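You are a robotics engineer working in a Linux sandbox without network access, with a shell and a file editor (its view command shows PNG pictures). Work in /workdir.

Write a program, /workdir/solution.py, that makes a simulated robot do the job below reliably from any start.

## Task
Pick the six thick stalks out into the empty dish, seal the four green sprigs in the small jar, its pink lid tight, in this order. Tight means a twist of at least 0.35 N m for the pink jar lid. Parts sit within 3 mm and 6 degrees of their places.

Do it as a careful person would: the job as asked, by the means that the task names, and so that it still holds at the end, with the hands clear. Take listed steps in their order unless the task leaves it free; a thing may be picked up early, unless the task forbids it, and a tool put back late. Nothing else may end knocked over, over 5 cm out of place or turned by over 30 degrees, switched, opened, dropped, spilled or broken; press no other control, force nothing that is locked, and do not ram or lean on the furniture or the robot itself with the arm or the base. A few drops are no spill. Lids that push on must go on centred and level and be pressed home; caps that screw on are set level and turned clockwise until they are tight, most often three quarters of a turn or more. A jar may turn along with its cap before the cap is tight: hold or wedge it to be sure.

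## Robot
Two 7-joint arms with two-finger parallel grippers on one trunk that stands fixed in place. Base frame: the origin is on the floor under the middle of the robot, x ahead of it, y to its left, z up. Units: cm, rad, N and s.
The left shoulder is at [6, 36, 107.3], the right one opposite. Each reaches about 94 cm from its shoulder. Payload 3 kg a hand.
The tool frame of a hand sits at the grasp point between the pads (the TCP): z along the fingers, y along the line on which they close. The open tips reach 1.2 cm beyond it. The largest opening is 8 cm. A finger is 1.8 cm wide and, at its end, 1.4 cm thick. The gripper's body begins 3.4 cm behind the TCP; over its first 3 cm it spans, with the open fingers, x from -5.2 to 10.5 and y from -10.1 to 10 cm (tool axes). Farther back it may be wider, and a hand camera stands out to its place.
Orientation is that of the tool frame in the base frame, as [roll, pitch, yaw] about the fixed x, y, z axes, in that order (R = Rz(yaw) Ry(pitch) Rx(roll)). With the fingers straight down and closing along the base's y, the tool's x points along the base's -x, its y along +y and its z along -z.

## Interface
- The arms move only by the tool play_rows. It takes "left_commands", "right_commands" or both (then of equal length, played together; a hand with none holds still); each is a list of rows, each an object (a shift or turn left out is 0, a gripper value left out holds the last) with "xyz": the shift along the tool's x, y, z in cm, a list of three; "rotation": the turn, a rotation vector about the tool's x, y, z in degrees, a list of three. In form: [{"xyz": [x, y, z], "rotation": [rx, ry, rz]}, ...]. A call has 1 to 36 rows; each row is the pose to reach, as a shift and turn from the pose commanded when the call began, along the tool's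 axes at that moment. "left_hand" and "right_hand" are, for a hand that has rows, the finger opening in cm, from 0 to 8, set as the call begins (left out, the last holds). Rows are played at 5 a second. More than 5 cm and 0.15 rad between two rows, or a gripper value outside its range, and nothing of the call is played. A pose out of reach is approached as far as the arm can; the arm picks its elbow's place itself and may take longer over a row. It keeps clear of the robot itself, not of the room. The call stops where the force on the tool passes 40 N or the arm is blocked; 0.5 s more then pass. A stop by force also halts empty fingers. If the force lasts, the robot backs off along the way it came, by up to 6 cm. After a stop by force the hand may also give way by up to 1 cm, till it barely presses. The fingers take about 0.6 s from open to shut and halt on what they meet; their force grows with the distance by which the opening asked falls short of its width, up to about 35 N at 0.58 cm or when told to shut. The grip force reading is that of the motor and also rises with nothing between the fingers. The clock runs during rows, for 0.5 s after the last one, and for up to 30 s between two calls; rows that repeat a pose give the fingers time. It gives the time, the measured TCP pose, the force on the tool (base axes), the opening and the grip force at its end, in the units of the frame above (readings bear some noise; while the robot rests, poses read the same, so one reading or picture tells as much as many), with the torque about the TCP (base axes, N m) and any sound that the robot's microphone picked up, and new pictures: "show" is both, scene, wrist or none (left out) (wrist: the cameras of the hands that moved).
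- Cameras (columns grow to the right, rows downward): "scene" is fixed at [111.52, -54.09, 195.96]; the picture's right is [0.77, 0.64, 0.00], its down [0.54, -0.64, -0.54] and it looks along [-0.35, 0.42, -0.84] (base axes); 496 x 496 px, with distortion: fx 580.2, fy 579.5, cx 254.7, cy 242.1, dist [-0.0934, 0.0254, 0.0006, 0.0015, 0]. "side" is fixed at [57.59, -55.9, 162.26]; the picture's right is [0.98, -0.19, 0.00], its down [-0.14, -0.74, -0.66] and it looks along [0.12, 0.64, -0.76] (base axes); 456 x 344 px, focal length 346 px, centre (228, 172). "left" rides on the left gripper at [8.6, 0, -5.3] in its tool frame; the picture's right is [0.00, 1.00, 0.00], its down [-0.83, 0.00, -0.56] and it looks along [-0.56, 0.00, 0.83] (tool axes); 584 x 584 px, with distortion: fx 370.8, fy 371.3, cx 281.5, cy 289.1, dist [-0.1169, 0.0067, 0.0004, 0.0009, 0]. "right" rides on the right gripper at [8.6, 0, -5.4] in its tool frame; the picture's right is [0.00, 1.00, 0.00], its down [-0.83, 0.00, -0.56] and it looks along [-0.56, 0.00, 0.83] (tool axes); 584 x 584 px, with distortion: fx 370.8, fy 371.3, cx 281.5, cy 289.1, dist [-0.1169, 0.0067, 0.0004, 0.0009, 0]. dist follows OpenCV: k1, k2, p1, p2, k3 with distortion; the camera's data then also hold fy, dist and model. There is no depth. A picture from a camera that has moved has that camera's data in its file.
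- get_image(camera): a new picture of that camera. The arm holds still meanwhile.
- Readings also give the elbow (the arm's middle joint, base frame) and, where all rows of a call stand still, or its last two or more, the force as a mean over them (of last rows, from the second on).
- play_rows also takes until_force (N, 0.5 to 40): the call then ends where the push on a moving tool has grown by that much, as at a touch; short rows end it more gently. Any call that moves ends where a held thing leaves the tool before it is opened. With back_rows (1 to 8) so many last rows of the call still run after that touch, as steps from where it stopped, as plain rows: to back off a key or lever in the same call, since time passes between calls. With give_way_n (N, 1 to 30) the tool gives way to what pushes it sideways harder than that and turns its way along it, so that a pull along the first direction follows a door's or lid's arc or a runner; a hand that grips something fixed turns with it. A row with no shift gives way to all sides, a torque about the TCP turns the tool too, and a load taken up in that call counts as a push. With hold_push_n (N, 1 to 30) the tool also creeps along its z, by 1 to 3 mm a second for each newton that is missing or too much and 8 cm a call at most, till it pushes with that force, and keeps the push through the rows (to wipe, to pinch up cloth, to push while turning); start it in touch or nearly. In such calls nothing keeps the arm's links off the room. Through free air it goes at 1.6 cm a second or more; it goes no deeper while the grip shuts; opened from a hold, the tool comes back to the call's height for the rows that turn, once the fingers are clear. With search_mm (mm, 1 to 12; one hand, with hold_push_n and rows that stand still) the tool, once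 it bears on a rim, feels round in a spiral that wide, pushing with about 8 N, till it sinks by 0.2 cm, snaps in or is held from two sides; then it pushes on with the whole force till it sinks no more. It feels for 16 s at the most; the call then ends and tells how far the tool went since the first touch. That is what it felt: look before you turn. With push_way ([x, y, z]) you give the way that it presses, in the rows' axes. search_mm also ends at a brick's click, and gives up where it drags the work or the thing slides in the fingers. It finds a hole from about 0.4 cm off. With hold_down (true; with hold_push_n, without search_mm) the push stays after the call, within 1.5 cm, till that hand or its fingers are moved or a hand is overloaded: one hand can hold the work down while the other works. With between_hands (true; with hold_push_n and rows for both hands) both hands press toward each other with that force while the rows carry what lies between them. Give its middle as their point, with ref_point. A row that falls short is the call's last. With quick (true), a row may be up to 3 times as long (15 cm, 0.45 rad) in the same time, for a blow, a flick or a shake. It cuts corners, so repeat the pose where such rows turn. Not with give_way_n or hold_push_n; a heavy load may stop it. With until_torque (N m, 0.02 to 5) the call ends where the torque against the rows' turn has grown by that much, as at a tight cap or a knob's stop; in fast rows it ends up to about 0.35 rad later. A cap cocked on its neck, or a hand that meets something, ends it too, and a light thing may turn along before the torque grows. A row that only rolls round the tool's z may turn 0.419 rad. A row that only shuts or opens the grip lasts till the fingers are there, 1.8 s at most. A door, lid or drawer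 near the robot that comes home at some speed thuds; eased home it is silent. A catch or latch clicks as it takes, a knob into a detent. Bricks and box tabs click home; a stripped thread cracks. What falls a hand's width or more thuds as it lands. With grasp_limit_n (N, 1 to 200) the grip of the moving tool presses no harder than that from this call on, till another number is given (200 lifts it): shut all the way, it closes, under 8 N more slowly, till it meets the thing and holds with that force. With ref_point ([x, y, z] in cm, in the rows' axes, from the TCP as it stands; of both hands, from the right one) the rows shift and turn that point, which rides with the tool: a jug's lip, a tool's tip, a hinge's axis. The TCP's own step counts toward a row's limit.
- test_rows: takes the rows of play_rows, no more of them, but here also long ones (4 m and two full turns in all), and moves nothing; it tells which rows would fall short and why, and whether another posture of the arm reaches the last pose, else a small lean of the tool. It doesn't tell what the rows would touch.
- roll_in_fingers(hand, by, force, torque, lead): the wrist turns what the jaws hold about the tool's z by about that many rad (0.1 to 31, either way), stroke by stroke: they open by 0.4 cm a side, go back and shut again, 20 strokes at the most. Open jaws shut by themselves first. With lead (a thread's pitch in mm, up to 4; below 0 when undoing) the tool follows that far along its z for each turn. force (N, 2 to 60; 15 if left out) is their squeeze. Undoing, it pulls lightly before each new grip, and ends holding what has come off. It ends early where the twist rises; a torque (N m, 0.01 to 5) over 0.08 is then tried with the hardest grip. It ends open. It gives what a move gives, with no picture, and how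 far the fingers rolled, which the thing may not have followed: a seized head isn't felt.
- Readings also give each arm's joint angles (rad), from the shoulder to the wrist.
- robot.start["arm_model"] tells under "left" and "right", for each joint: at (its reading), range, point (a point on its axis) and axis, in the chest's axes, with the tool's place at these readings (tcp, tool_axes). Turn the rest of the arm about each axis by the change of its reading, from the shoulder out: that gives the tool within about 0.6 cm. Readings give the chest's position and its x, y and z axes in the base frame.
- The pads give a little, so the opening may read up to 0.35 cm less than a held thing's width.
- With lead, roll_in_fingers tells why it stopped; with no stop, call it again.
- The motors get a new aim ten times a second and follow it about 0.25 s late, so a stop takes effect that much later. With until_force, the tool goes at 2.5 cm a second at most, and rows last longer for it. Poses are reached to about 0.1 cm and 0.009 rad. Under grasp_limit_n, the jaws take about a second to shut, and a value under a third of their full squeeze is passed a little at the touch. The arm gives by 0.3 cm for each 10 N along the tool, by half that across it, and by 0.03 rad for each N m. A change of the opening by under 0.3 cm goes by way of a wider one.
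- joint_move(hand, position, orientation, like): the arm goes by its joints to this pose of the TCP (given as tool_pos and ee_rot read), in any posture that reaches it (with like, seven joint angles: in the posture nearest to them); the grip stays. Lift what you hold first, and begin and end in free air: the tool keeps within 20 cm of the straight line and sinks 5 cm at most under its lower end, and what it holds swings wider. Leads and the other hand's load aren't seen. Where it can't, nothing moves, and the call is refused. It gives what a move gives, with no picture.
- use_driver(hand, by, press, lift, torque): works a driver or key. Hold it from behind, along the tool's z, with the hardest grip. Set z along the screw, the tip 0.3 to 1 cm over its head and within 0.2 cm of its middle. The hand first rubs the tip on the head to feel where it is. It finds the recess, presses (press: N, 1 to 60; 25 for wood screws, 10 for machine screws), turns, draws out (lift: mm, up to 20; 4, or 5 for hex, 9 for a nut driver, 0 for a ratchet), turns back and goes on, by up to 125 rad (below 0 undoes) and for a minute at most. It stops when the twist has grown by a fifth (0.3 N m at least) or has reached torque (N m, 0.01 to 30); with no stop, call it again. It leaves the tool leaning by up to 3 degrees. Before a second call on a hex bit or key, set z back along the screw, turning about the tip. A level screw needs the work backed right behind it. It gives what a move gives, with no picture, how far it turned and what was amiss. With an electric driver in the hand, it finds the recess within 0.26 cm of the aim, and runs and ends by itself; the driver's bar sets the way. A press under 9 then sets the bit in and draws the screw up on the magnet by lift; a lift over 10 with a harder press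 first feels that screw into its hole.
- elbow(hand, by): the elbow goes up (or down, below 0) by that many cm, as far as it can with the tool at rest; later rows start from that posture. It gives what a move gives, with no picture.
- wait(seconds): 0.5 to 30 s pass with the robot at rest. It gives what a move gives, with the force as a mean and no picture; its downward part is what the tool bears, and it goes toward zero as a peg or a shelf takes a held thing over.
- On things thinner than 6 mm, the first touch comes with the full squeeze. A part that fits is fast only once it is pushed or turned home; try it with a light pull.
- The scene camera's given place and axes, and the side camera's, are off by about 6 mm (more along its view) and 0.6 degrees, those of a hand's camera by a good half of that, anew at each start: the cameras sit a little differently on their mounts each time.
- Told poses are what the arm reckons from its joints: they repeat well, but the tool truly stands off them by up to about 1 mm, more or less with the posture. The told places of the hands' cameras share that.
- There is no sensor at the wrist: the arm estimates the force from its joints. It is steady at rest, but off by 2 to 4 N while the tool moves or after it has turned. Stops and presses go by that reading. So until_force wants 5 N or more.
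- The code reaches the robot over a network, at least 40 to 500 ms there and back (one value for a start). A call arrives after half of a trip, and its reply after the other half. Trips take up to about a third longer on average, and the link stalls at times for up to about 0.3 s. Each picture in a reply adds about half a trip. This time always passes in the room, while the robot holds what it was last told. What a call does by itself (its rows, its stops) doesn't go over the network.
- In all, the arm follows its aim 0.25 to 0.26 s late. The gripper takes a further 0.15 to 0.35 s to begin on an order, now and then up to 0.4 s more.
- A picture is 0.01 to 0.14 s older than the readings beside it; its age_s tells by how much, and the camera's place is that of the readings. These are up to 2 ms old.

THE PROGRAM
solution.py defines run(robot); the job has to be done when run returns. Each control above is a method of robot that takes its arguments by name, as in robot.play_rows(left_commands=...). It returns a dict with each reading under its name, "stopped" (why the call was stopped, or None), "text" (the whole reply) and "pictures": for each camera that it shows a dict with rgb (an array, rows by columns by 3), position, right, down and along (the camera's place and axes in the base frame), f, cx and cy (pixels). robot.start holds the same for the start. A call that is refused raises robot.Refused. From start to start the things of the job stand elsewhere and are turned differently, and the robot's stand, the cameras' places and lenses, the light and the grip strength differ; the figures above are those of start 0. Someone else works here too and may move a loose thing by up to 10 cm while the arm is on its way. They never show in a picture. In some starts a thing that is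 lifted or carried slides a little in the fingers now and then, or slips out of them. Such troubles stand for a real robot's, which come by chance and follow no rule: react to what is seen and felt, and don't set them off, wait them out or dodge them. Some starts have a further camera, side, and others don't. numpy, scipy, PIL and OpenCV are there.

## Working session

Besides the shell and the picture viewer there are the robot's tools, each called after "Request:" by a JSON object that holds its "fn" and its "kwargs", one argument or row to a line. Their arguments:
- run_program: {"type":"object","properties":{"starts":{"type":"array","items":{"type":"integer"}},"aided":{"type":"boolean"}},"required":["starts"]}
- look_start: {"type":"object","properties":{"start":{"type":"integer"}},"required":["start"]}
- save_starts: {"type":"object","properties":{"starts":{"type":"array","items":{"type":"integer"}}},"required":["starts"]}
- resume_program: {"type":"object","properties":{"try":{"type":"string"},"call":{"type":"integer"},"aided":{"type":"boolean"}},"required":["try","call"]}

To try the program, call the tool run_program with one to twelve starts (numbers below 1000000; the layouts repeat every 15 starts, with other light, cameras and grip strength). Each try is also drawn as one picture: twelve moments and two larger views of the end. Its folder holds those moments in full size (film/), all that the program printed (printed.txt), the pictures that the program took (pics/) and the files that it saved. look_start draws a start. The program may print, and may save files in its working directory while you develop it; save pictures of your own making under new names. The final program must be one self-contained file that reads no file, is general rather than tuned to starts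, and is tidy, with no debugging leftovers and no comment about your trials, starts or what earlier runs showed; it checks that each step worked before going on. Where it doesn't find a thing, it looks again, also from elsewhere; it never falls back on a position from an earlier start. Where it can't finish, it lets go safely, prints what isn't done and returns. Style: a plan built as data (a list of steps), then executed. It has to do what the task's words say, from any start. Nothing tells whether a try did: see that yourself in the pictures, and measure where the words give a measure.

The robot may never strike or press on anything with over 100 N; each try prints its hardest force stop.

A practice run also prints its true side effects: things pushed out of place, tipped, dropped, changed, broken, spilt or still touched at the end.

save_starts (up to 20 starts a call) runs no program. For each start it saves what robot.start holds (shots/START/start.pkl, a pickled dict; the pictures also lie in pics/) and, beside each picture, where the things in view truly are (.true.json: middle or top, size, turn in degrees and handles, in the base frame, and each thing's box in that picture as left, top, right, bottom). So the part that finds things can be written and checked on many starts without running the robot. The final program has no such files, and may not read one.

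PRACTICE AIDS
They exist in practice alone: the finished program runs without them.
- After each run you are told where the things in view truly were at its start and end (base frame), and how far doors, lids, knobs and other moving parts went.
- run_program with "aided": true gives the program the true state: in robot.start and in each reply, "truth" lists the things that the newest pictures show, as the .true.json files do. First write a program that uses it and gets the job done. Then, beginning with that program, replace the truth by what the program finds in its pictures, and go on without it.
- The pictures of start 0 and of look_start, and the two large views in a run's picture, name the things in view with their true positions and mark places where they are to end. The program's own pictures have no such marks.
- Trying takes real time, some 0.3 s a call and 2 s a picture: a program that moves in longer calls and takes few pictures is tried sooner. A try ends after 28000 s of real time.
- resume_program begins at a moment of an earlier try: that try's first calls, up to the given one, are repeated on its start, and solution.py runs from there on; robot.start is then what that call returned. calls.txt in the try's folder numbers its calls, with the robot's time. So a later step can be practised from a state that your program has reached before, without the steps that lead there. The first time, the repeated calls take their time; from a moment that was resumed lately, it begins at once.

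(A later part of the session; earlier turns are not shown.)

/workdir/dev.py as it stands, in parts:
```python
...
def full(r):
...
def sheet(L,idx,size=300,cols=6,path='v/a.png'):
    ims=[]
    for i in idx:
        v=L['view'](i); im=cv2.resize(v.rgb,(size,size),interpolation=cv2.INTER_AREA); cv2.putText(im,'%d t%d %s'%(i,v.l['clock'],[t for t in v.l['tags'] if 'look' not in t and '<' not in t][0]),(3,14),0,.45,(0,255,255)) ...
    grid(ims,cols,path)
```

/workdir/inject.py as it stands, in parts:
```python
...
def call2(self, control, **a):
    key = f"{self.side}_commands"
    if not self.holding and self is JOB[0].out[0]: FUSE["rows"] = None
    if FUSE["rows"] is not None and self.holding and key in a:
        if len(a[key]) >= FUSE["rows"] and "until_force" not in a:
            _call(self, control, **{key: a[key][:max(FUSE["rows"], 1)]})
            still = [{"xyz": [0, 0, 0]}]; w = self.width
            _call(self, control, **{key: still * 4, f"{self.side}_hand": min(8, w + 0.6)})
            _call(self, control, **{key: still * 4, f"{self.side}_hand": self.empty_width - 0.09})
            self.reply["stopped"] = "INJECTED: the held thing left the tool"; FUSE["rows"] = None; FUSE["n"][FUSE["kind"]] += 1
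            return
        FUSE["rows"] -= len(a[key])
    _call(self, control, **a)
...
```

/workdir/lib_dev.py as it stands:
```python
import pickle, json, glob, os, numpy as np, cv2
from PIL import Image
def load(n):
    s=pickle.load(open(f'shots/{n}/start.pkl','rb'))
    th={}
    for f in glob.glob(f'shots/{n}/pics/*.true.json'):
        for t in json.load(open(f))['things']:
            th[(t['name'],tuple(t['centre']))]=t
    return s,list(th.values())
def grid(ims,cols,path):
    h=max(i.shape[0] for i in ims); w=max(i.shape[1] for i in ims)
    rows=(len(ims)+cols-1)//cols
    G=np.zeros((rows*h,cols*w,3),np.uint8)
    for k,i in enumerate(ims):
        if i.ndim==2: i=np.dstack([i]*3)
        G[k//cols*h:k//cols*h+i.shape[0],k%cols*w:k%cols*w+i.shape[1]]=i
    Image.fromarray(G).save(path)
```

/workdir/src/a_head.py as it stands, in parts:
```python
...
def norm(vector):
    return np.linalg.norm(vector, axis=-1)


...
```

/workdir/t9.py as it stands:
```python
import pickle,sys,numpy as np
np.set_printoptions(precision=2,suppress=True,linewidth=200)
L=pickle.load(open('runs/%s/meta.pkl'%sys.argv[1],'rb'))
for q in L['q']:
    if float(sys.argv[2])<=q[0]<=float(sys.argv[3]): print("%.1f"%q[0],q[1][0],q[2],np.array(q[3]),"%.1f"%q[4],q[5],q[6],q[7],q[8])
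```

Request:
{"fn": "run_program", "kwargs": {
  "starts": [147,148,149,150,152,154,157,160],
  "aided": true
}}

```text
start 147: the program ran to its end; ended at 1821 s after 627 calls; force stops 0; side effects: none; picture: runs/036_start147/film.png
truly, at the start (base frame, cm): empty steel dish middle [70.2, -24.2, 77.5], turned 117.0 degrees; thick stalk middle [69.2, 27.3, 76.3], turned -37.0 degrees; thick stalk middle [53.6, 23.6, 76.3], turned -109.0 degrees; thick stalk middle [71.0, -3.0, 76.6], turned 40.0 degrees; thick stalk middle [63.0, 0.5, 76.6], turned 104.0 degrees; thick stalk middle [54.8, -5.1, 76.3], turned 103.0 degrees; thick stalk middle [54.0, 5.1, 76.3], turned -107.0 degrees; sample jar middle [72.2, 35.8, 80.4], turned 33.0 degrees; green sprig middle [83.2, 34.4, 76.9], turned -53.0 degrees; green sprig middle [82.2, 16.4, 76.9], turned -108.0 degrees; green sprig middle [73.7, 3.0, 77.2], turned 114.0 degrees; green sprig middle [72.3, 15.0, 77.2], turned -162.0 degrees; pink jar lid middle [60.7, 31.3, 76.8], turned -114.0 degrees; picking tray middle [67.5, 6.0, 78.2], turned 0.0 degrees; batch card middle [88.5, -25.0, 76.1], turned -87.0 degrees; tongs middle [96.6, -8.4, 77.5], turned 2.0 degrees
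truly, at the end (base frame, cm): empty steel dish middle [70.2, -24.2, 77.5], turned 117.0 degrees; thick stalk middle [64.6, -27.0, 76.6], turned 116.0 degrees; thick stalk middle [61.1, -4.0, 76.9], turned -108.0 degrees; thick stalk middle [66.4, -25.9, 76.6], turned 117.0 degrees; thick stalk middle [62.6, 0.4, 76.6], turned 103.0 degrees; thick stalk middle [70.3, -21.3, 76.6], turned 50.0 degrees; thick stalk middle [73.2, -22.8, 76.6], turned 55.0 degrees; sample jar middle [72.2, 35.8, 80.4], turned 33.0 degrees; green sprig middle [83.2, 34.4, 76.9], turned -53.0 degrees; green sprig middle [82.6, 16.5, 76.9], turned -104.0 degrees; green sprig middle [67.1, 4.9, 77.2], turned 87.0 degrees; green sprig middle [72.2, 14.6, 77.2], turned -167.0 degrees; pink jar lid middle [60.7, 31.3, 76.8], turned -114.0 degrees; batch card middle [88.5, -25.0, 76.1], turned -87.0 degrees; picking tray middle [67.4, 5.8, 78.2], turned -1.0 degrees; teapot middle [81.0, -58.0, 95.7], turned -80.0 degrees
 204 SETBACK the load slipped out of the fingers
 276 SETBACK the fingers did not close on a stalk alone
 373 SETBACK the load slipped out of the fingers
 433 SETBACK the load slipped out of the fingers
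 464 SETBACK something is in the way
 508 SETBACK something is in the way
 590 SETBACK the load slipped out of the fingers
 654 SETBACK the load slipped out of the fingers
Not done: pick the six stalks into the dish; look into the empty jar; put the four sprigs into the jar; slide the tray and the dish back; take the hands away. | real 4089s cpu 192s pics 212

start 148: the program ran to its end; ended at 2356 s after 742 calls; force stops 0; side effects: sprig on the floor; picture: runs/036_start148/film.png
truly, at the start (base frame, cm): empty steel dish middle [69.0, -22.2, 77.5], turned -88.0 degrees; thick stalk middle [82.6, 14.8, 76.3], turned -114.0 degrees; thick stalk middle [58.1, 27.2, 76.3], turned 124.0 degrees; thick stalk middle [71.2, -5.6, 76.6], turned 161.0 degrees; thick stalk middle [55.1, -10.3, 76.3], turned -90.0 degrees; thick stalk middle [54.1, 7.1, 76.3], turned 72.0 degrees; thick stalk middle [73.3, 8.0, 76.6], turned -123.0 degrees; sample jar middle [76.1, 43.3, 80.4], turned -87.0 degrees; green sprig middle [70.9, 14.9, 77.2], turned -19.0 degrees; green sprig middle [61.8, -1.0, 77.2], turned -61.0 degrees; green sprig middle [82.2, 6.3, 76.9], turned -73.0 degrees; green sprig middle [65.7, 5.9, 77.2], turned 5.0 degrees; pink jar lid middle [67.8, 31.1, 76.8], turned -63.0 degrees; batch card middle [88.5, -25.0, 76.1], turned -87.0 degrees; picking tray middle [67.5, 6.0, 78.2], turned 0.0 degrees; teapot middle [81.0, -58.0, 95.7], turned -80.0 degrees
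truly, at the end (base frame, cm): empty steel dish middle [65.6, -22.7, 77.5], turned -87.0 degrees; thick stalk middle [59.3, -22.2, 76.6], turned -97.0 degrees; thick stalk middle [70.4, -22.4, 76.6], turned 100.0 degrees; thick stalk middle [68.0, -22.5, 76.6], turned 94.0 degrees; thick stalk middle [62.1, -20.8, 76.6], turned -85.0 degrees; thick stalk middle [61.0, -23.0, 76.6], turned 93.0 degrees; thick stalk middle [65.7, -22.5, 76.6], turned 94.0 degrees; sample jar middle [76.1, 43.3, 80.4], turned -87.0 degrees; green sprig middle [74.8, 43.7, 77.3], turned 79.0 degrees; green sprig middle [-7.5, 90.1, 1.0], turned 68.0 degrees; green sprig middle [77.2, 44.4, 77.7], turned 137.0 degrees; green sprig middle [76.7, 42.0, 77.4], turned 19.0 degrees; pink jar lid middle [67.8, 31.1, 76.8], turned -63.0 degrees; teapot lid middle [81.0, -58.3, 101.4], turned -80.0 degrees; teapot middle [81.0, -58.0, 95.7], turned -80.0 degrees; teacup middle [76.0, -78.0, 94.1], turned -110.0 degrees
 277 SETBACK the load slipped out of the fingers
 362 SETBACK the load slipped out of the fingers
 450 SETBACK the load slipped out of the fingers
 528 SETBACK the load slipped out of the fingers
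 612 SETBACK the load slipped out of the fingers
1271 SETBACK the load slipped out of the fingers
Could not put the four sprigs into the jar: only 3 of the 4 sprigs are in place.
Not done: put the four sprigs into the jar; slide the tray and the dish back; take the hands away. | real 4635s cpu 251s pics 230

start 149: the program ran to its end; ended at 1701 s after 596 calls; force stops 0; side effects: none; picture: runs/036_start149/film.png
truly, at the start (base frame, cm): empty steel dish middle [65.6, -22.0, 77.5], turned -91.0 degrees; thick stalk middle [78.3, 27.8, 76.3], turned -77.0 degrees; thick stalk middle [66.3, 4.8, 76.6], turned -35.0 degrees; thick stalk middle [81.9, 16.4, 76.3], turned -95.0 degrees; thick stalk middle [80.5, -1.9, 76.3], turned 94.0 degrees; thick stalk middle [82.1, 6.9, 76.3], turned -117.0 degrees; thick stalk middle [66.1, 38.2, 76.3], turned 41.0 degrees; sample jar middle [73.0, 29.5, 80.4], turned -90.0 degrees; green sprig middle [76.8, 42.0, 76.9], turned -67.0 degrees; green sprig middle [85.4, 34.1, 76.9], turned -162.0 degrees; green sprig middle [54.7, -8.4, 76.9], turned -88.0 degrees; green sprig middle [59.1, 39.7, 76.9], turned -146.0 degrees; pink jar lid middle [62.0, 30.0, 76.8], turned -90.0 degrees; batch card middle [88.5, -25.0, 76.1], turned -87.0 degrees; picking tray middle [67.5, 6.0, 78.2], turned 0.0 degrees; tongs middle [96.6, -8.4, 77.5], turned 2.0 degrees
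truly, at the end (base frame, cm): empty steel dish middle [65.6, -22.0, 77.5], turned -91.0 degrees; thick stalk middle [61.0, -22.0, 76.6], turned 89.0 degrees; thick stalk middle [67.8, -22.0, 76.6], turned -91.0 degrees; thick stalk middle [64.1, -21.9, 76.6], turned 92.0 degrees; thick stalk middle [69.9, -21.9, 76.6], turned 89.0 degrees; thick stalk middle [59.1, -21.9, 76.6], turned -97.0 degrees; thick stalk middle [73.0, -22.3, 76.6], turned 90.0 degrees; sample jar middle [63.0, 54.0, 80.4], turned -71.0 degrees; green sprig middle [61.6, 54.0, 77.4], turned 85.0 degrees; green sprig middle [63.4, 53.7, 79.0], turned -166.0 degrees; green sprig middle [64.1, 53.0, 77.4], turned -138.0 degrees; green sprig middle [63.5, 55.4, 77.8], turned 165.0 degrees; pink jar lid middle [62.0, 30.0, 76.8], turned -90.0 degrees; teapot lid middle [81.0, -58.3, 101.4], turned -80.0 degrees; teapot middle [81.0, -58.0, 95.7], turned -80.0 degrees; teacup middle [76.0, -78.0, 94.1], turned -110.0 degrees
truly, parts that move: scale tare button slides from 0 (shut) to 2 (open) mm: -0 at the start, -0 to -0 on the way, -0 at the end
 224 SETBACK the load slipped out of the fingers
 284 SETBACK the load slipped out of the fingers
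 340 SETBACK the load slipped out of the fingers
 402 SETBACK the load slipped out of the fingers
 463 SETBACK the load slipped out of the fingers
1317 SETBACK the load slipped out of the fingers
Done. | real 3011s cpu 142s pics 174

start 150: the program ran to its end; ended at 1984 s after 698 calls; force stops 0; side effects: none; picture: runs/036_start150/film.png
truly, at the start (base frame, cm): empty steel dish middle [75.3, -23.3, 77.5], turned -89.0 degrees; thick stalk middle [74.1, 11.9, 76.6], turned 74.0 degrees; thick stalk middle [78.0, -12.1, 76.3], turned 4.0 degrees; thick stalk middle [76.3, 1.7, 76.6], turned -40.0 degrees; thick stalk middle [67.3, -1.8, 76.6], turned -82.0 degrees; thick stalk middle [59.1, 4.4, 76.3], turned 91.0 degrees; thick stalk middle [67.5, 13.2, 76.6], turned -54.0 degrees; sample jar middle [78.9, 33.7, 80.4], turned 0.0 degrees; green sprig middle [74.6, 26.0, 76.9], turned 98.0 degrees; green sprig middle [69.2, 40.3, 76.9], turned 121.0 degrees; green sprig middle [84.8, -9.1, 76.9], turned 97.0 degrees; green sprig middle [60.6, -12.0, 76.9], turned -14.0 degrees; pink jar lid middle [64.7, 29.5, 76.8], turned -74.0 degrees; picking tray middle [72.5, 6.0, 78.2], turned 0.0 degrees; small screw lid middle [91.0, 26.0, 76.7], turned -90.0 degrees; teapot lid middle [86.0, -58.3, 101.4], turned -80.0 degrees
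truly, at the end (base frame, cm): empty steel dish middle [75.3, -24.6, 77.5], turned -89.0 degrees; thick stalk middle [73.2, -24.8, 76.6], turned 91.0 degrees; thick stalk middle [77.6, -20.2, 76.6], turned 2.0 degrees; thick stalk middle [75.1, -25.5, 76.6], turned 90.0 degrees; thick stalk middle [80.1, -25.8, 76.8], turned -88.0 degrees; thick stalk middle [71.0, -24.8, 76.6], turned 91.0 degrees; thick stalk middle [77.7, -26.2, 76.6], turned 84.0 degrees; sample jar middle [78.9, 33.7, 80.4], turned 0.0 degrees; green sprig middle [80.0, 34.2, 77.4], turned 85.0 degrees; green sprig middle [79.2, 32.5, 78.7], turned 54.0 degrees; green sprig middle [77.3, 33.8, 79.8], turned -53.0 degrees; green sprig middle [78.0, 34.0, 77.4], turned -101.0 degrees; pink jar lid middle [64.7, 29.5, 76.8], turned -74.0 degrees; teapot lid middle [86.0, -58.3, 101.4], turned -80.0 degrees; teapot middle [86.0, -58.0, 95.7], turned -80.0 degrees; teacup middle [81.0, -78.0, 94.1], turned -110.0 degrees
 333 SETBACK the load slipped out of the fingers
 508 SETBACK the load slipped out of the fingers
 624 SETBACK the fingers did not close on a stalk alone
 723 SETBACK the fingers did not close on a stalk alone
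 924 SETBACK the fingers did not close on a stalk alone
1054 SETBACK the load slipped out of the fingers
1128 SETBACK the load slipped out of the fingers
1195 SETBACK the load slipped out of the fingers
Done. | real 3860s cpu 199s pics 198

start 152: the program ran to its end; ended at 1620 s after 653 calls; force stops 1, the hardest at 40 N; side effects: none; picture: runs/036_start152/film.png
truly, at the start (base frame, cm): empty steel dish middle [72.4, 21.7, 77.5], turned -42.0 degrees; thick stalk middle [59.8, 41.0, 76.6], turned -65.0 degrees; thick stalk middle [51.0, 26.1, 76.3], turned 139.0 degrees; thick stalk middle [70.1, 36.7, 76.3], turned -128.0 degrees; thick stalk middle [42.8, 44.1, 76.6], turned -46.0 degrees; thick stalk middle [41.0, 71.2, 76.3], turned 145.0 degrees; thick stalk middle [33.3, 44.0, 76.3], turned 136.0 degrees; sample jar middle [39.8, 63.8, 80.4], turned -50.0 degrees; green sprig middle [32.9, 71.1, 76.9], turned -38.0 degrees; green sprig middle [39.5, 51.3, 77.2], turned -167.0 degrees; green sprig middle [43.2, 33.7, 76.9], turned 24.0 degrees; green sprig middle [52.7, 55.5, 77.2], turned 131.0 degrees; pink jar lid middle [31.0, 57.1, 76.8], turned -50.0 degrees; picking tray middle [51.5, 46.2, 78.2], turned 45.0 degrees; open packing jar middle [59.4, 71.4, 81.2], turned -30.0 degrees; small screw lid middle [49.5, 72.1, 76.7], turned -45.0 degrees
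truly, at the end (base frame, cm): empty steel dish middle [72.7, 21.9, 77.5], turned -41.0 degrees; thick stalk middle [77.1, 26.9, 76.6], turned -42.0 degrees; thick stalk middle [73.8, 19.7, 76.6], turned -98.0 degrees; thick stalk middle [71.3, 20.3, 76.6], turned -129.0 degrees; thick stalk middle [69.8, 21.7, 76.6], turned -131.0 degrees; thick stalk middle [75.7, 25.2, 76.6], turned 140.0 degrees; thick stalk middle [75.1, 24.2, 76.6], turned 141.0 degrees; sample jar middle [39.8, 63.7, 80.4], turned -51.0 degrees; green sprig middle [41.2, 63.6, 78.5], turned -95.0 degrees; green sprig middle [38.5, 63.8, 79.0], turned -117.0 degrees; green sprig middle [39.5, 62.3, 77.4], turned -8.0 degrees; green sprig middle [39.6, 64.8, 77.6], turned 69.0 degrees; pink jar lid middle [31.0, 57.1, 76.8], turned -50.0 degrees; ikat cloth middle [56.1, 121.2, 109.9], its own corners [[14.1, 163.8, 77.0], [100.3, 76.9, 76.8], [101.5, 76.2, 142.2], [5.8, 171.8, 142.2]], 3% lying open; stalk tray middle [35.4, 115.3, 78.2], turned -45.0 degrees
truly, parts that move: syrup pump slides from 0 (shut) to 13 (open) mm: -0 at the start, -0 to -0 on the way, -0 at the end; scale tare button slides from 0 (shut) to 2 (open) mm: -0 at the start, -0 to -0 on the way, -0 at the end
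 143 SETBACK the load slipped out of the fingers
 239 SETBACK the load slipped out of the fingers
 308 SETBACK the load slipped out of the fingers
 463 SETBACK the load slipped out of the fingers
 517 SETBACK the load slipped out of the fingers
 566 SETBACK stopped in row 12 (left hand): the force on the tool passed its limit at 40 N (the readings are f
 621 SETBACK no stalk lies there
 756 SETBACK no stalk lies there
Done. | real 3616s cpu 155s pics 214

start 154: the program ran to its end; ended at 2277 s after 855 calls; force stops 0; side effects: none; picture: runs/036_start154/film.png
truly, at the start (base frame, cm): empty steel dish middle [68.8, -22.2, 77.5], turned -101.0 degrees; thick stalk middle [54.3, 5.5, 76.3], turned 75.0 degrees; thick stalk middle [69.7, 6.1, 76.6], turned -80.0 degrees; thick stalk middle [73.3, -3.4, 76.6], turned -81.0 degrees; thick stalk middle [68.8, 15.6, 76.6], turned -97.0 degrees; thick stalk middle [76.0, 37.3, 76.3], turned -17.0 degrees; thick stalk middle [56.5, 26.1, 76.3], turned 75.0 degrees; sample jar middle [73.4, 30.4, 80.4], turned -77.0 degrees; green sprig middle [74.7, 13.4, 77.2], turned 67.0 degrees; green sprig middle [82.1, 6.4, 76.9], turned 169.0 degrees; green sprig middle [82.7, 15.1, 76.9], turned -53.0 degrees; green sprig middle [65.6, -2.9, 77.2], turned 95.0 degrees; pink jar lid middle [65.1, 28.5, 76.8], turned -77.0 degrees; picking tray middle [67.5, 6.0, 78.2], turned 0.0 degrees; batch card middle [88.5, -25.0, 76.1], turned -87.0 degrees; small screw lid middle [86.0, 26.0, 76.7], turned -90.0 degrees
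truly, at the end (base frame, cm): empty steel dish middle [69.2, -22.6, 77.5], turned -101.0 degrees; thick stalk middle [75.6, -23.9, 76.6], turned 79.0 degrees; thick stalk middle [67.9, -21.9, 76.6], turned -101.0 degrees; thick stalk middle [63.0, -20.3, 76.6], turned -68.0 degrees; thick stalk middle [73.7, -23.5, 76.6], turned -101.0 degrees; thick stalk middle [65.4, -21.9, 76.6], turned -95.0 degrees; thick stalk middle [70.4, -22.9, 76.6], turned 78.0 degrees; sample jar middle [62.5, 40.4, 80.4], turned -71.0 degrees; green sprig middle [61.6, 39.6, 77.4], turned 106.0 degrees; green sprig middle [62.8, 39.6, 79.0], turned -91.0 degrees; green sprig middle [62.1, 41.9, 77.9], turned -158.0 degrees; green sprig middle [63.9, 40.2, 77.3], turned -100.0 degrees; pink jar lid middle [65.1, 28.5, 76.8], turned -77.0 degrees; teapot lid middle [81.0, -58.3, 101.4], turned -80.0 degrees; teapot middle [81.0, -58.0, 95.7], turned -80.0 degrees; teacup middle [76.0, -78.0, 94.1], turned -110.0 degrees
 284 SETBACK the load slipped out of the fingers
 348 SETBACK the load slipped out of the fingers
 448 SETBACK the load slipped out of the fingers
 558 SETBACK no stalk lies there
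 609 SETBACK the load slipped out of the fingers
 781 SETBACK the load slipped out of the fingers
1340 SETBACK no stalk lies there
1372 SETBACK no stalk lies there
Done. | real 4415s cpu 220s pics 269

start 157: the program ran to its end; ended at 1939 s after 660 calls; force stops 0; side effects: none; picture: runs/036_start157/film.png
truly, at the start (base frame, cm): empty steel dish middle [69.0, -26.7, 77.5], turned -91.0 degrees; thick stalk middle [63.4, -2.7, 76.6], turned -98.0 degrees; thick stalk middle [75.7, -14.8, 76.3], turned -161.0 degrees; thick stalk middle [81.9, 16.9, 76.3], turned 149.0 degrees; thick stalk middle [82.8, 1.1, 76.3], turned -72.0 degrees; thick stalk middle [66.3, 41.2, 76.3], turned -61.0 degrees; thick stalk middle [60.3, 3.0, 76.6], turned 97.0 degrees; sample jar middle [74.6, 29.7, 80.4], turned 154.0 degrees; green sprig middle [59.0, 31.0, 76.9], turned -115.0 degrees; green sprig middle [55.0, 9.3, 76.9], turned -100.0 degrees; green sprig middle [58.3, 23.7, 76.9], turned 14.0 degrees; green sprig middle [70.2, 6.7, 77.2], turned -16.0 degrees; pink jar lid middle [66.3, 27.6, 76.8], turned -83.0 degrees; picking tray middle [67.5, 6.0, 78.2], turned 0.0 degrees; teapot lid middle [81.0, -58.3, 101.4], turned -80.0 degrees; teapot middle [81.0, -58.0, 95.7], turned -80.0 degrees
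truly, at the end (base frame, cm): empty steel dish middle [69.0, -26.7, 77.5], turned -91.0 degrees; thick stalk middle [73.6, -26.9, 76.6], turned -91.0 degrees; thick stalk middle [68.6, -26.8, 76.6], turned -148.0 degrees; thick stalk middle [62.6, -25.4, 76.6], turned 84.0 degrees; thick stalk middle [69.9, -23.3, 76.6], turned -175.0 degrees; thick stalk middle [64.4, -25.7, 76.6], turned -97.0 degrees; thick stalk middle [77.2, -26.8, 76.6], turned 90.0 degrees; sample jar middle [74.6, 29.7, 80.4], turned 154.0 degrees; green sprig middle [74.5, 30.9, 77.4], turned -151.0 degrees; green sprig middle [73.3, 29.7, 79.0], turned -81.0 degrees; green sprig middle [74.9, 28.9, 77.3], turned 31.0 degrees; green sprig middle [75.8, 29.0, 79.2], turned 49.0 degrees; pink jar lid middle [66.3, 27.6, 76.8], turned -83.0 degrees; teapot lid middle [81.0, -58.3, 101.4], turned -80.0 degrees; teapot middle [81.0, -58.0, 95.7], turned -80.0 degrees; teacup middle [76.0, -78.0, 94.1], turned -110.0 degrees
 178 SETBACK the load slipped out of the fingers
 357 SETBACK the load slipped out of the fingers
 434 SETBACK the load slipped out of the fingers
 501 SETBACK the fingers did not close on a stalk alone
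 631 SETBACK the load slipped out of the fingers
 730 SETBACK something is in the way
 884 SETBACK the load slipped out of the fingers
1046 SETBACK something is in the way
Done. | real 3551s cpu 220s pics 207

start 160: the program ran to its end; ended at 1286 s after 514 calls; force stops 0; side effects: none; picture: runs/036_start160/film.png
truly, at the start (base frame, cm): empty steel dish middle [73.7, -14.6, 77.5], turned -114.0 degrees; thick stalk middle [77.5, 16.0, 76.6], turned -98.0 degrees; thick stalk middle [73.1, 18.9, 76.6], turned 82.0 degrees; thick stalk middle [86.4, 12.8, 76.3], turned -132.0 degrees; thick stalk middle [59.0, 7.0, 76.3], turned 84.0 degrees; thick stalk middle [64.8, 8.4, 76.6], turned -100.0 degrees; thick stalk middle [77.9, 38.4, 76.3], turned -26.0 degrees; sample jar middle [75.0, 46.9, 80.4], turned 70.0 degrees; green sprig middle [84.6, 43.0, 76.9], turned -160.0 degrees; green sprig middle [86.8, 28.0, 76.9], turned 57.0 degrees; green sprig middle [76.6, 22.8, 77.2], turned -95.0 degrees; green sprig middle [72.1, 7.7, 77.2], turned -90.0 degrees; pink jar lid middle [67.8, 40.3, 76.8], turned -71.0 degrees; picking tray middle [72.5, 16.0, 78.2], turned 0.0 degrees
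truly, at the end (base frame, cm): empty steel dish middle [73.7, -14.6, 77.5], turned -114.0 degrees; thick stalk middle [69.1, -12.7, 76.6], turned -114.0 degrees; thick stalk middle [73.3, -14.5, 76.6], turned 66.0 degrees; thick stalk middle [70.6, -13.2, 76.6], turned -116.0 degrees; thick stalk middle [77.9, -16.5, 76.6], turned 66.0 degrees; thick stalk middle [75.7, -15.4, 76.6], turned -114.0 degrees; thick stalk middle [72.0, -14.6, 76.6], turned 66.0 degrees; sample jar middle [75.0, 46.9, 80.4], turned 70.0 degrees; green sprig middle [73.8, 46.4, 79.1], turned 148.0 degrees; green sprig middle [76.3, 47.0, 78.6], turned -96.0 degrees; green sprig middle [74.4, 48.1, 77.4], turned 11.0 degrees; green sprig middle [74.9, 45.6, 77.4], turned 155.0 degrees; pink jar lid middle [67.8, 40.3, 76.8], turned -71.0 degrees; teapot lid middle [86.1, -48.3, 101.4], turned -80.0 degrees; teacup middle [81.0, -68.0, 94.1], turned -110.0 degrees; teapot middle [86.0, -48.0, 95.7], turned -80.0 degrees
 196 SETBACK the load slipped out of the fingers
 267 SETBACK the load slipped out of the fingers
 347 SETBACK the load slipped out of the fingers
 465 SETBACK the load slipped out of the fingers
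 515 SETBACK the load slipped out of the fingers
 959 SETBACK no sprig lies there
1060 SETBACK the load slipped out of the fingers
Done. | real 2485s cpu 108s pics 156
```

```bash
cd /workdir; grep -v "dish \[\|in dish\| lay \|leaves\|jar \[\|  tray\|lid \[\|big jar\|SETBACK the load" runs/036_start147/log.txt | sed 's/INJECTED: the held thing left the tool/INJ/' | awk '$1>230' | cut -c1-175 | head -110
```

```text
 231 slide tray [-3.52  0.04] 0.04
 255   sight st0.97@69.3,27.4(0.0,0.10,-1)
 255   plan l sh-2.4/0.0 sk-15 lean[0. 0.] w2.1 c1.2
 265   sight st0.93@69.3,27.3(0.1,0.03,-1)
 272   touch 0.19
 276   width 0.22 litter 0.04
 276 SETBACK the fingers did not close on a stalk alone
 292 search [69.26 27.38] 0 
 292 PIECE 1 st0.92@54.0,5.2(-0.1,-0.02,-3)
 303   sight st0.94@54.0,5.1(-0.0,0.03,0)
 303   plan l sh-2.4/0.0 sk-60 lean[-6.  5.] w5.6 cinf
 303 remedy [ 3.3  -0.03] [0. 0.] False [0. 0.] 1.27
 303 slide tray [ 3.3  -0.03] 0.34
 332   sight st0.92@54.1,5.1(0.0,0.09,0)
 332   plan r sh-0.8/0.0 sk0 lean[0. 0.] w1.6 c0.3
 350   sight st0.96@54.1,5.3(-0.2,0.03,0)
 357   touch 0.16
 361   width 0.58 litter 0.03
 373 STOP right INJ [ 70.93 -22.14  97.06] 0.32
 387 search [ 70.93 -22.14] 0 
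 390 PIECE 2 st0.89@53.6,23.6(0.0,0.00,-1)
 405   sight st0.93@53.6,23.6(0.0,0.00,-1)
 405   plan l sh0.0/0.0 sk0 lean[0. 0.] w1.6 c0.9
 415   sight st0.81@53.5,23.1(0.5,0.05,-1)
 422   touch 0.31
 426   width 0.58 litter 0.03
 433 STOP left INJ [53.58 23.57 87.33] 0.32
 439 UNTANGLE [-1.368, 0.75, 1.639, 2.461, -1.108, 0.918, -2.108] [-0.223, 0.447, 0.574, 1.672, -0.267, 1.105, -2.122] None False
 450 search [53.58 23.57] 1 st0.90@53.5,23.5(-0.0,-0.07,0)
 450 PIECE 2 st0.85@74.4,-3.3(-0.0,-0.09,0)
 455 slide tray [-3.39  0.01] 0.04
 464 SETBACK something is in the way
 485 search [74.37 -3.09] 1 st0.88@74.2,-3.2(-0.1,0.08,0) st0.71@66.0,0.4(0.1,0.12,-2) st0.15@67.8,-4.0(-2.8,1.14,81) st0.13@77.1,-0.0(none) st0.10@66.9,-0.0(-0.6,-0.62,-20) s
 485 PIECE 2 st0.71@66.0,0.4(0.1,0.12,-2)
 500 slide tray [-3.4   0.02] 0.04
 508 SETBACK something is in the way
 521 search [65.96  0.45] 0 st0.89@74.3,-3.2(0.0,-0.02,0) st0.73@66.0,0.3(-0.1,0.09,-2) st0.18@67.8,-3.9(-0.3,-1.25,74) st0.18@66.6,0.2(-0.3,-0.44,10) st0.14@66.9,-0.7(-1.3,-0
 521 PIECE 2 st0.90@53.5,23.5(-0.0,-0.07,0)
 533   sight st0.93@53.5,23.5(0.0,-0.07,0)
 533   plan l sh0.0/0.0 sk0 lean[0. 0.] w1.6 c0.8
 533 remedy [ 1.02 -0.01] [0. 0.] False [0. 0.] 1.45
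 533 slide tray [ 1.02 -0.01] 0.67
 560   sight st0.93@53.5,23.5(0.0,-0.07,0)
 560   plan l sh0.0/0.0 sk0 lean[0. 0.] w1.6 c0.8
 571   sight st0.86@53.5,23.3(0.2,-0.08,0)
 577   touch 0.36
 581   width 0.58 litter 0.02
 590 STOP left INJ [57.71  7.53 92.02] 0.29
 604 search [57.71  7.53] 1 st0.89@57.4,7.2(0.0,0.06,0) st0.75@67.1,0.2(-0.1,0.16,-2) st0.23@67.5,0.5(0.0,-0.36,10) st0.11@63.7,9.8(none) st0.10@63.3,7.8(none) st0.07@65.7,9.0
 604 PIECE 2 st0.89@57.4,7.2(0.0,0.06,0)
 615   sight st0.91@57.5,7.2(-0.0,0.06,0)
 615   plan r sh-2.4/0.0 sk0 lean[0. 0.] w1.6 c0.5
 634   sight st0.96@57.6,7.5(-0.3,-0.00,0)
 641   touch 0.20
 645   width 0.58 litter 0.01
 654 STOP right INJ [63.18 -7.55 93.09] 0.29
 668 search [63.18 -7.55] 1 st0.74@67.0,0.4(0.0,0.18,-2) st0.53@65.6,-4.4(-0.1,0.13,3) st0.21@64.4,-5.9(1.8,-0.43,-11) st0.18@68.6,-3.2(0.8,-1.38,74) st0.16@67.7,-0.3(-0.8,-0.
 668 PIECE 2 st0.89@75.5,-3.1(0.2,0.04,0)
 683 slide tray [-4.57  0.01] 0.04
 692 SETBACK something is in the way
 713 search [75.47 -3.22] 0 st0.87@75.3,-3.3(-0.1,0.02,0) st0.71@67.1,0.3(-0.1,0.15,-2) st0.55@65.2,-4.5(0.2,-0.20,-3) st0.14@68.9,-4.1(-2.0,0.34,81) st0.14@78.2,-0.0(none) st
 713 PIECE 2 st0.71@67.1,0.3(-0.1,0.15,-2)
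 728 slide tray [-4.53  0.03] 0.04
 735 SETBACK something is in the way
 749 search [67.04  0.32] 0 st0.87@75.4,-3.2(0.0,-0.04,-2) st0.67@67.0,0.5(0.1,0.14,1) st0.53@65.6,-4.4(0.1,0.04,1) st0.16@67.6,0.4(-0.1,-0.39,10) st0.14@78.1,-0.3(none) st0.1
 749 PIECE 2 st0.53@65.6,-4.4(0.1,0.04,1)
 753 slide tray [-4.49  0.03] 0.04
 765 SETBACK something is in the way
 787 search [65.62 -4.41] 0 st0.86@75.5,-3.2(0.0,-0.05,0) st0.74@67.1,0.5(0.2,0.10,-2) st0.60@65.6,-4.5(0.1,0.10,0) st0.20@65.9,-5.2(0.7,0.67,13) st0.17@67.9,-0.3(-0.9,-0.46,-
 787 PIECE 2 st0.86@75.5,-3.2(0.0,-0.05,0)
 802 slide tray [-4.51  0.04] 0.04
 810 SETBACK something is in the way
 831 search [75.51 -3.21] 0 st0.87@75.4,-3.3(-0.0,-0.04,0) st0.74@67.0,0.3(-0.0,0.19,-2) st0.56@65.5,-4.3(0.0,-0.11,-4) st0.16@68.9,-4.1(-0.4,-1.31,74) st0.14@78.2,-0.1(none) 
 831 PIECE 2 st0.74@67.0,0.3(-0.0,0.19,-2)
 846 slide tray [-4.56  0.03] 0.04
 854 SETBACK something is in the way
 867 search [67.    0.31] 0 st0.87@75.4,-3.2(0.0,-0.03,-2) st0.66@67.1,0.5(0.1,0.10,-2) st0.56@65.7,-4.4(0.2,0.04,1) st0.17@78.1,-0.4(none) st0.17@67.9,-0.4(-1.0,-0.46,-14) st
 867 PIECE 2 st0.56@65.7,-4.4(0.2,0.04,1)
 872 slide tray [-4.53  0.04] 0.04
 884 SETBACK something is in the way
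 905 search [65.65 -4.4 ] 0 st0.87@75.3,-3.3(-0.1,-0.02,0) st0.76@67.0,0.6(0.2,0.15,-2) st0.64@65.7,-4.4(0.2,0.09,0) st0.20@67.8,-0.3(-0.8,-0.42,-14) st0.15@64.5,-5.7(1.8,-0.5
 905 PIECE 2 st0.87@75.3,-3.3(-0.1,-0.02,0)
 920 slide tray [-4.51  0.03] 0.04
 928 SETBACK something is in the way
 949 search [75.31 -3.37] 0 st0.89@75.3,-3.2(-0.1,0.04,0) st0.71@67.1,0.2(-0.1,0.17,-2) st0.54@65.6,-4.2(0.1,-0.02,-1) st0.15@68.8,-3.9(-0.3,-1.17,74) st0.14@65.6,-2.8(-1.2,-0
 949 PIECE 2 st0.71@67.1,0.2(-0.1,0.17,-2)
 960 UNTANGLE [-1.744, 0.796, 1.614, 1.649, -0.799, 1.548, 0.494] [-0.855, 0.401, 0.316, 1.677, -0.14, 1.087, 0.087] None False
 967 slide tray [-4.49  0.03] 0.04
 975 SETBACK something is in the way
 989 search [67.13  0.27] 0 st0.88@75.4,-3.2(0.0,-0.04,-2) st0.68@67.1,0.3(-0.0,0.08,-2) st0.64@65.6,-4.4(0.3,0.05,1) st0.17@78.1,-0.4(none) st0.16@67.7,0.3(-0.2,-0.44,10) st0
 989 PIECE 2 st0.64@65.6,-4.4(0.3,0.05,1)
 993 slide tray [-4.54  0.03] 0.04
1005 SETBACK something is in the way
1026 search [65.59 -4.29] 0 st0.86@75.4,-3.3(-0.1,0.01,0) st0.75@67.0,0.4(-0.0,0.17,-2) st0.67@65.8,-4.1(-0.0,0.13,1) st0.19@67.8,-0.3(-0.8,-0.37,-14) st0.15@68.8,-3.8(-0.3,-0
1026 PIECE 2 st0.86@75.4,-3.3(-0.1,0.01,0)
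1040 slide tray [-4.49  0.03] 0.04
1048 SETBACK something is in the way
1069 search [75.36 -3.34] 0 st0.87@75.3,-3.2(-0.0,0.09,0) st0.71@67.0,0.3(-0.0,0.17,-2) st0.58@65.6,-4.2(0.1,-0.07,0) st0.15@65.7,-5.4(1.2,0.50,13) st0.13@78.2,-0.1(none) st0.
1156 st0.82@75.2,-3.4(-0.2,0.04,0) st0.54@67.2,0.2(-0.2,0.01,0) st0.50@65.5,-4.3(0.2,-0.11,-1) st0.20@65.9,-4.6(0.4,0.42,7) st0.11@78.1,-0.1(none) st0.09@67.9,-1.5(0.7,1.29,38
1156 PIECE 2 st0.54@67.2,0.2(-0.2,0.01,0)
1187 slide tray [-4.47  0.03] 0.04
1199 SETBACK something is in the way
1212 search [67.28  0.21] 0 st0.87@75.5,-3.3(0.1,-0.04,0) st0.65@67.1,0.4(-0.0,0.09,-2) st0.64@65.7,-4.3(0.2,0.03,1) st0.19@66.0,-5.0(0.7,0.62,13) st0.15@67.8,-0.3(-0.8,-0.45,
1212 PIECE 2 st0.64@65.7,-4.3(0.2,0.03,1)
1216 slide tray [-4.5   0.03] 0.04
1228 SETBACK something is in the way
1250 search [65.69 -4.28] 0 st0.87@75.5,-3.2(0.2,0.03,0) st0.76@67.0,0.4(-0.0,0.16,-2) st0.69@65.8,-4.0(-0.1,0.11,0) st0.18@67.8,0.1(-0.4,-0.56,-14) st0.15@68.8,-3.8(-0.4,-0.7
1264 slide tray [-4.52  0.03] 0.04
1272 PIECE 2 st0.15@68.8,-3.8(-0.3,-0.79,74)
1275 slide tray [-4.54  0.03] 0.04
```

```bash
cd /workdir && head -3 runs/036_start147/log.txt | cut -c1-150; grep -h "survey 0" runs/03[56]*/log.txt runs/029*/log.txt | awk '{printf "%s ", $5}'; echo; python t9.py 036_start147 228 245 | cut -c1-150;  python t9.py 036_start147 264 280 | cut -c1-150; python t9.py 036_start147 455 466 | cut -c1-150; python t9.py 036_start147 683 693 | cut -c1-150; grep -h -B3 "in the way\|40 N\|did not close" runs/036_start1[456][0289467]/log.txt | grep -v "sight\|  tray\|search\|dish \[" | cut -c1-150 | grep -v "^--" | tail -42
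```

```text
  31 first table 90.86 None
  31 first table 76.16 (array([67.5 ,  5.94]), np.float64(0.6589612654803493))
  95 survey 0 table 75.83 tray (array([67.53,  5.95]), np.float64(0.7503849998323365)) dish (array([ 70.19, -24.24]), np.float64(0.7331742856395973)) 
76.00 76.10 76.06 75.95 76.09 76.00 76.05 76.09 76.11 75.94 75.85 76.06 75.83 76.09 76.03 76.09 75.95 76.06 75.98 75.85 76.17 75.88 76.06 75.93 75.89 76.14 75.97 76.09 76.10 76.03 76.12 
231.0 l [ 71.11   5.94 107.59] [ 0.18  0.68  0.34  1.08 -0.05  1.5   1.04] 3.3 [0.5, 1.5, 1.1] 5.0 travel go
233.6 l [63.2   5.9  89.86] [ 0.12  0.54  0.4   1.83 -0.27  0.83  0.64] 16.0 [1.9, 1.5, 1.4] 5.0 travel go
238.3 l [63.22  6.08 80.92] [ 0.14  0.7   0.36  1.82 -0.36  0.68  0.69] 15.9 [-2.1, -0.7, -2.0] 5.0 move lower
242.7 l [59.18  6.18 80.88] [ 0.15  0.62  0.36  1.97 -0.36  0.62  0.74] 19.4 [-0.6, 0.2, -3.6] 5.0 slide slide_back
265.5 l [71.17 25.89 81.64] [-0.24  0.74  0.43  1.76 -0.43  0.74 -0.53] 14.7 [-2.1, 1.0, -0.6] 2.09 move lower
269.0 l [71.1  25.84 78.19] [-0.21  0.81  0.4   1.74 -0.46  0.69 -0.51] 14.3 [0.3, 1.4, -2.0] 2.09 move lower
272.3 l [71.11 25.89 77.22] [-0.21  0.82  0.39  1.73 -0.46  0.68 -0.51] 14.1 [-1.5, -1.3, 2.8] 2.09 move feel_down
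273.3 l [71.12 25.88 77.23] [-0.21  0.82  0.39  1.73 -0.46  0.68 -0.51] 14.1 [-1.7, -1.5, 2.8] 2.09 move pick
276.9 l [71.16 25.84 77.35] [-0.21  0.82  0.39  1.73 -0.46  0.68 -0.51] 14.1 [-2.2, -2.3, 2.7] 0.22 grip pick
279.0 l [71.12 25.81 89.87] [-0.27  0.59  0.48  1.77 -0.35  0.86 -0.58] 14.8 [-1.0, -1.8, 1.6] 0.22 move let_go
455.4 l [ 71.05   5.93 107.77] [0.15 0.59 0.33 1.24 0.01 1.35 1.49] 5.3 [-3.8, 4.3, 1.1] 0.32 travel go
459.4 l [63.15  5.81 89.78] [ 0.08  0.55  0.45  1.83 -0.31  0.84  0.67] 16.0 [-3.7, 1.9, 0.3] 4.97 travel go
464.4 l [63.19  5.84 81.66] [ 0.13  0.69  0.38  1.81 -0.37  0.7   0.71] 15.9 [0.6, 1.0, 1.2] 4.97 move lower
683.7 l [ 72.21   6.09 107.74] [-0.09  0.89  0.93  0.96 -0.49  1.61  1.22] 2.4 [-4.8, 6.6, 2.7] 0.29 travel go
687.1 l [64.23  5.87 89.84] [-0.35  0.82  0.99  1.75 -0.8   1.02  0.93] 15.1 [-3.8, 3.8, 2.8] 5.0 travel go
692.0 l [64.36  5.77 81.66] [-0.27  0.94  0.87  1.72 -0.89  0.92  0.97] 15.0 [-0.8, 0.2, 0.4] 4.97 move lower
1347 PIECE 2 st0.13@78.1,-0.1(none)
1362 slide tray [-4.54  0.03] 0.04
1369 SETBACK something is in the way
1480 PIECE 2 st0.84@75.3,-3.4(-0.1,0.02,0)
1514 slide tray [-4.45  0.03] 0.04
1527 SETBACK something is in the way
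1548 PIECE 2 st0.88@75.3,-3.3(-0.0,0.09,0)
1563 slide tray [-4.51  0.04] 0.04
1570 SETBACK something is in the way
1591 PIECE 2 st0.88@75.3,-3.3(-0.1,0.08,0)
1606 slide tray [-4.53  0.03] 0.04
1613 SETBACK something is in the way
 620   touch 0.47
 624   width 0.20 litter 0.29
 624 SETBACK the fingers did not close on a stalk alone
 719   touch 0.49
 723   width 0.24 litter 0.26
 723 SETBACK the fingers did not close on a stalk alone
 921   touch 0.50
 924   width 0.18 litter 0.00
 924 SETBACK the fingers did not close on a stalk alone
 540   plan l sh-2.4/0.0 sk0 lean[ 0. -2.] w1.1 c3.7
 540 remedy [0. 0.] [0. 0.] False [5.   0.04] 2.42
 563 drag [5.   0.04] 0 0.51 0.06
 566 STOP left stopped in row 12 (left hand): the force on the tool passed its limit at 40 N (the readings are from after the stop); the commanded pos
 566 SETBACK stopped in row 12 (left hand): the force on the tool passed its limit at 40 N (the readings are from after the stop); the commanded pose 
 828   touch 1.03
 832   width 0.40 litter 0.01
 832 SETBACK the fingers did not close on a stalk alone
1339   touch 0.09
1343   width 1.58 litter 0.00
1343 SETBACK the fingers did not close on a sprig alone
 497   touch 0.57
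 501   width 0.36 litter 0.08
 501 SETBACK the fingers did not close on a stalk alone
 706   plan r sh-0.8/0.0 sk0 lean[0. 0.] w1.6 c0.3
 730 SETBACK something is in the way
1022   plan r sh0.8/0.0 sk0 lean[0. 0.] w1.6 c0.4
1046 SETBACK something is in the way
1264   touch 1.29
1269   width 0.36 litter 0.01
1269 SETBACK the fingers did not close on a stalk alone
```

```bash
cd /workdir && python - <<'E'
from dev import *
L=full('036_start147')
idx=[i for i,l in enumerate(L['pics']) if l['cam']=='left' and 260<l['clock']<470]
idx=idx[:4]+idx[4::3][:4]
sheet(L,idx,400,4)
for i in [i for i,l in enumerate(L['pics']) if l['cam']=='left' and 260<l['clock']<900][::4]:
    l=L['pics'][i]; p,a=l['pose']
    print(int(l['clock']),round(l['width'],2),[((np.array(t['centre'])-p)@a,t.get('foot_top_z'),t['yaw']) for t in l['truth'] or [] if 'thick' in t['name'] and norm(np.array(t['centre'])-p)<8])
E
```

```text
265 2.09 [(array([ 2.31, -0.78,  5.33]), [76.0, 76.5], -37.0)]
297 0.22 [(array([ 2.72, -0.73,  0.83]), [88.4, 90.5], 12.0)]
399 5.0 [(array([ 2.79, -3.12,  0.83]), [88.3, 90.4], 30.0)]
445 0.32 [(array([ 2.72, -0.76,  0.79]), [92.9, 95.0], -60.0)]
512 4.97 [(array([ 2.7 , -3.05,  0.79]), [92.9, 95.0], 45.0)]
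533 4.97 [(array([ 2.8 , -3.12,  0.88]), [88.4, 90.4], 30.0)]
595 0.29 [(array([ 2.76, -0.75,  0.84]), [93.0, 95.0], 166.0)]
615 0.29 [(array([ 2.74, -0.72,  0.85]), [88.4, 90.5], -164.0)]
744 5.0 [(array([ 2.74, -3.12,  0.84]), [93.0, 95.1], -76.0)]
846 5.0 [(array([ 2.71, -3.1 ,  0.85]), [106.3, 108.5], 34.0)]
872 5.0 [(array([ 2.76, -3.04,  0.84]), [106.2, 108.5], 165.0)]
```

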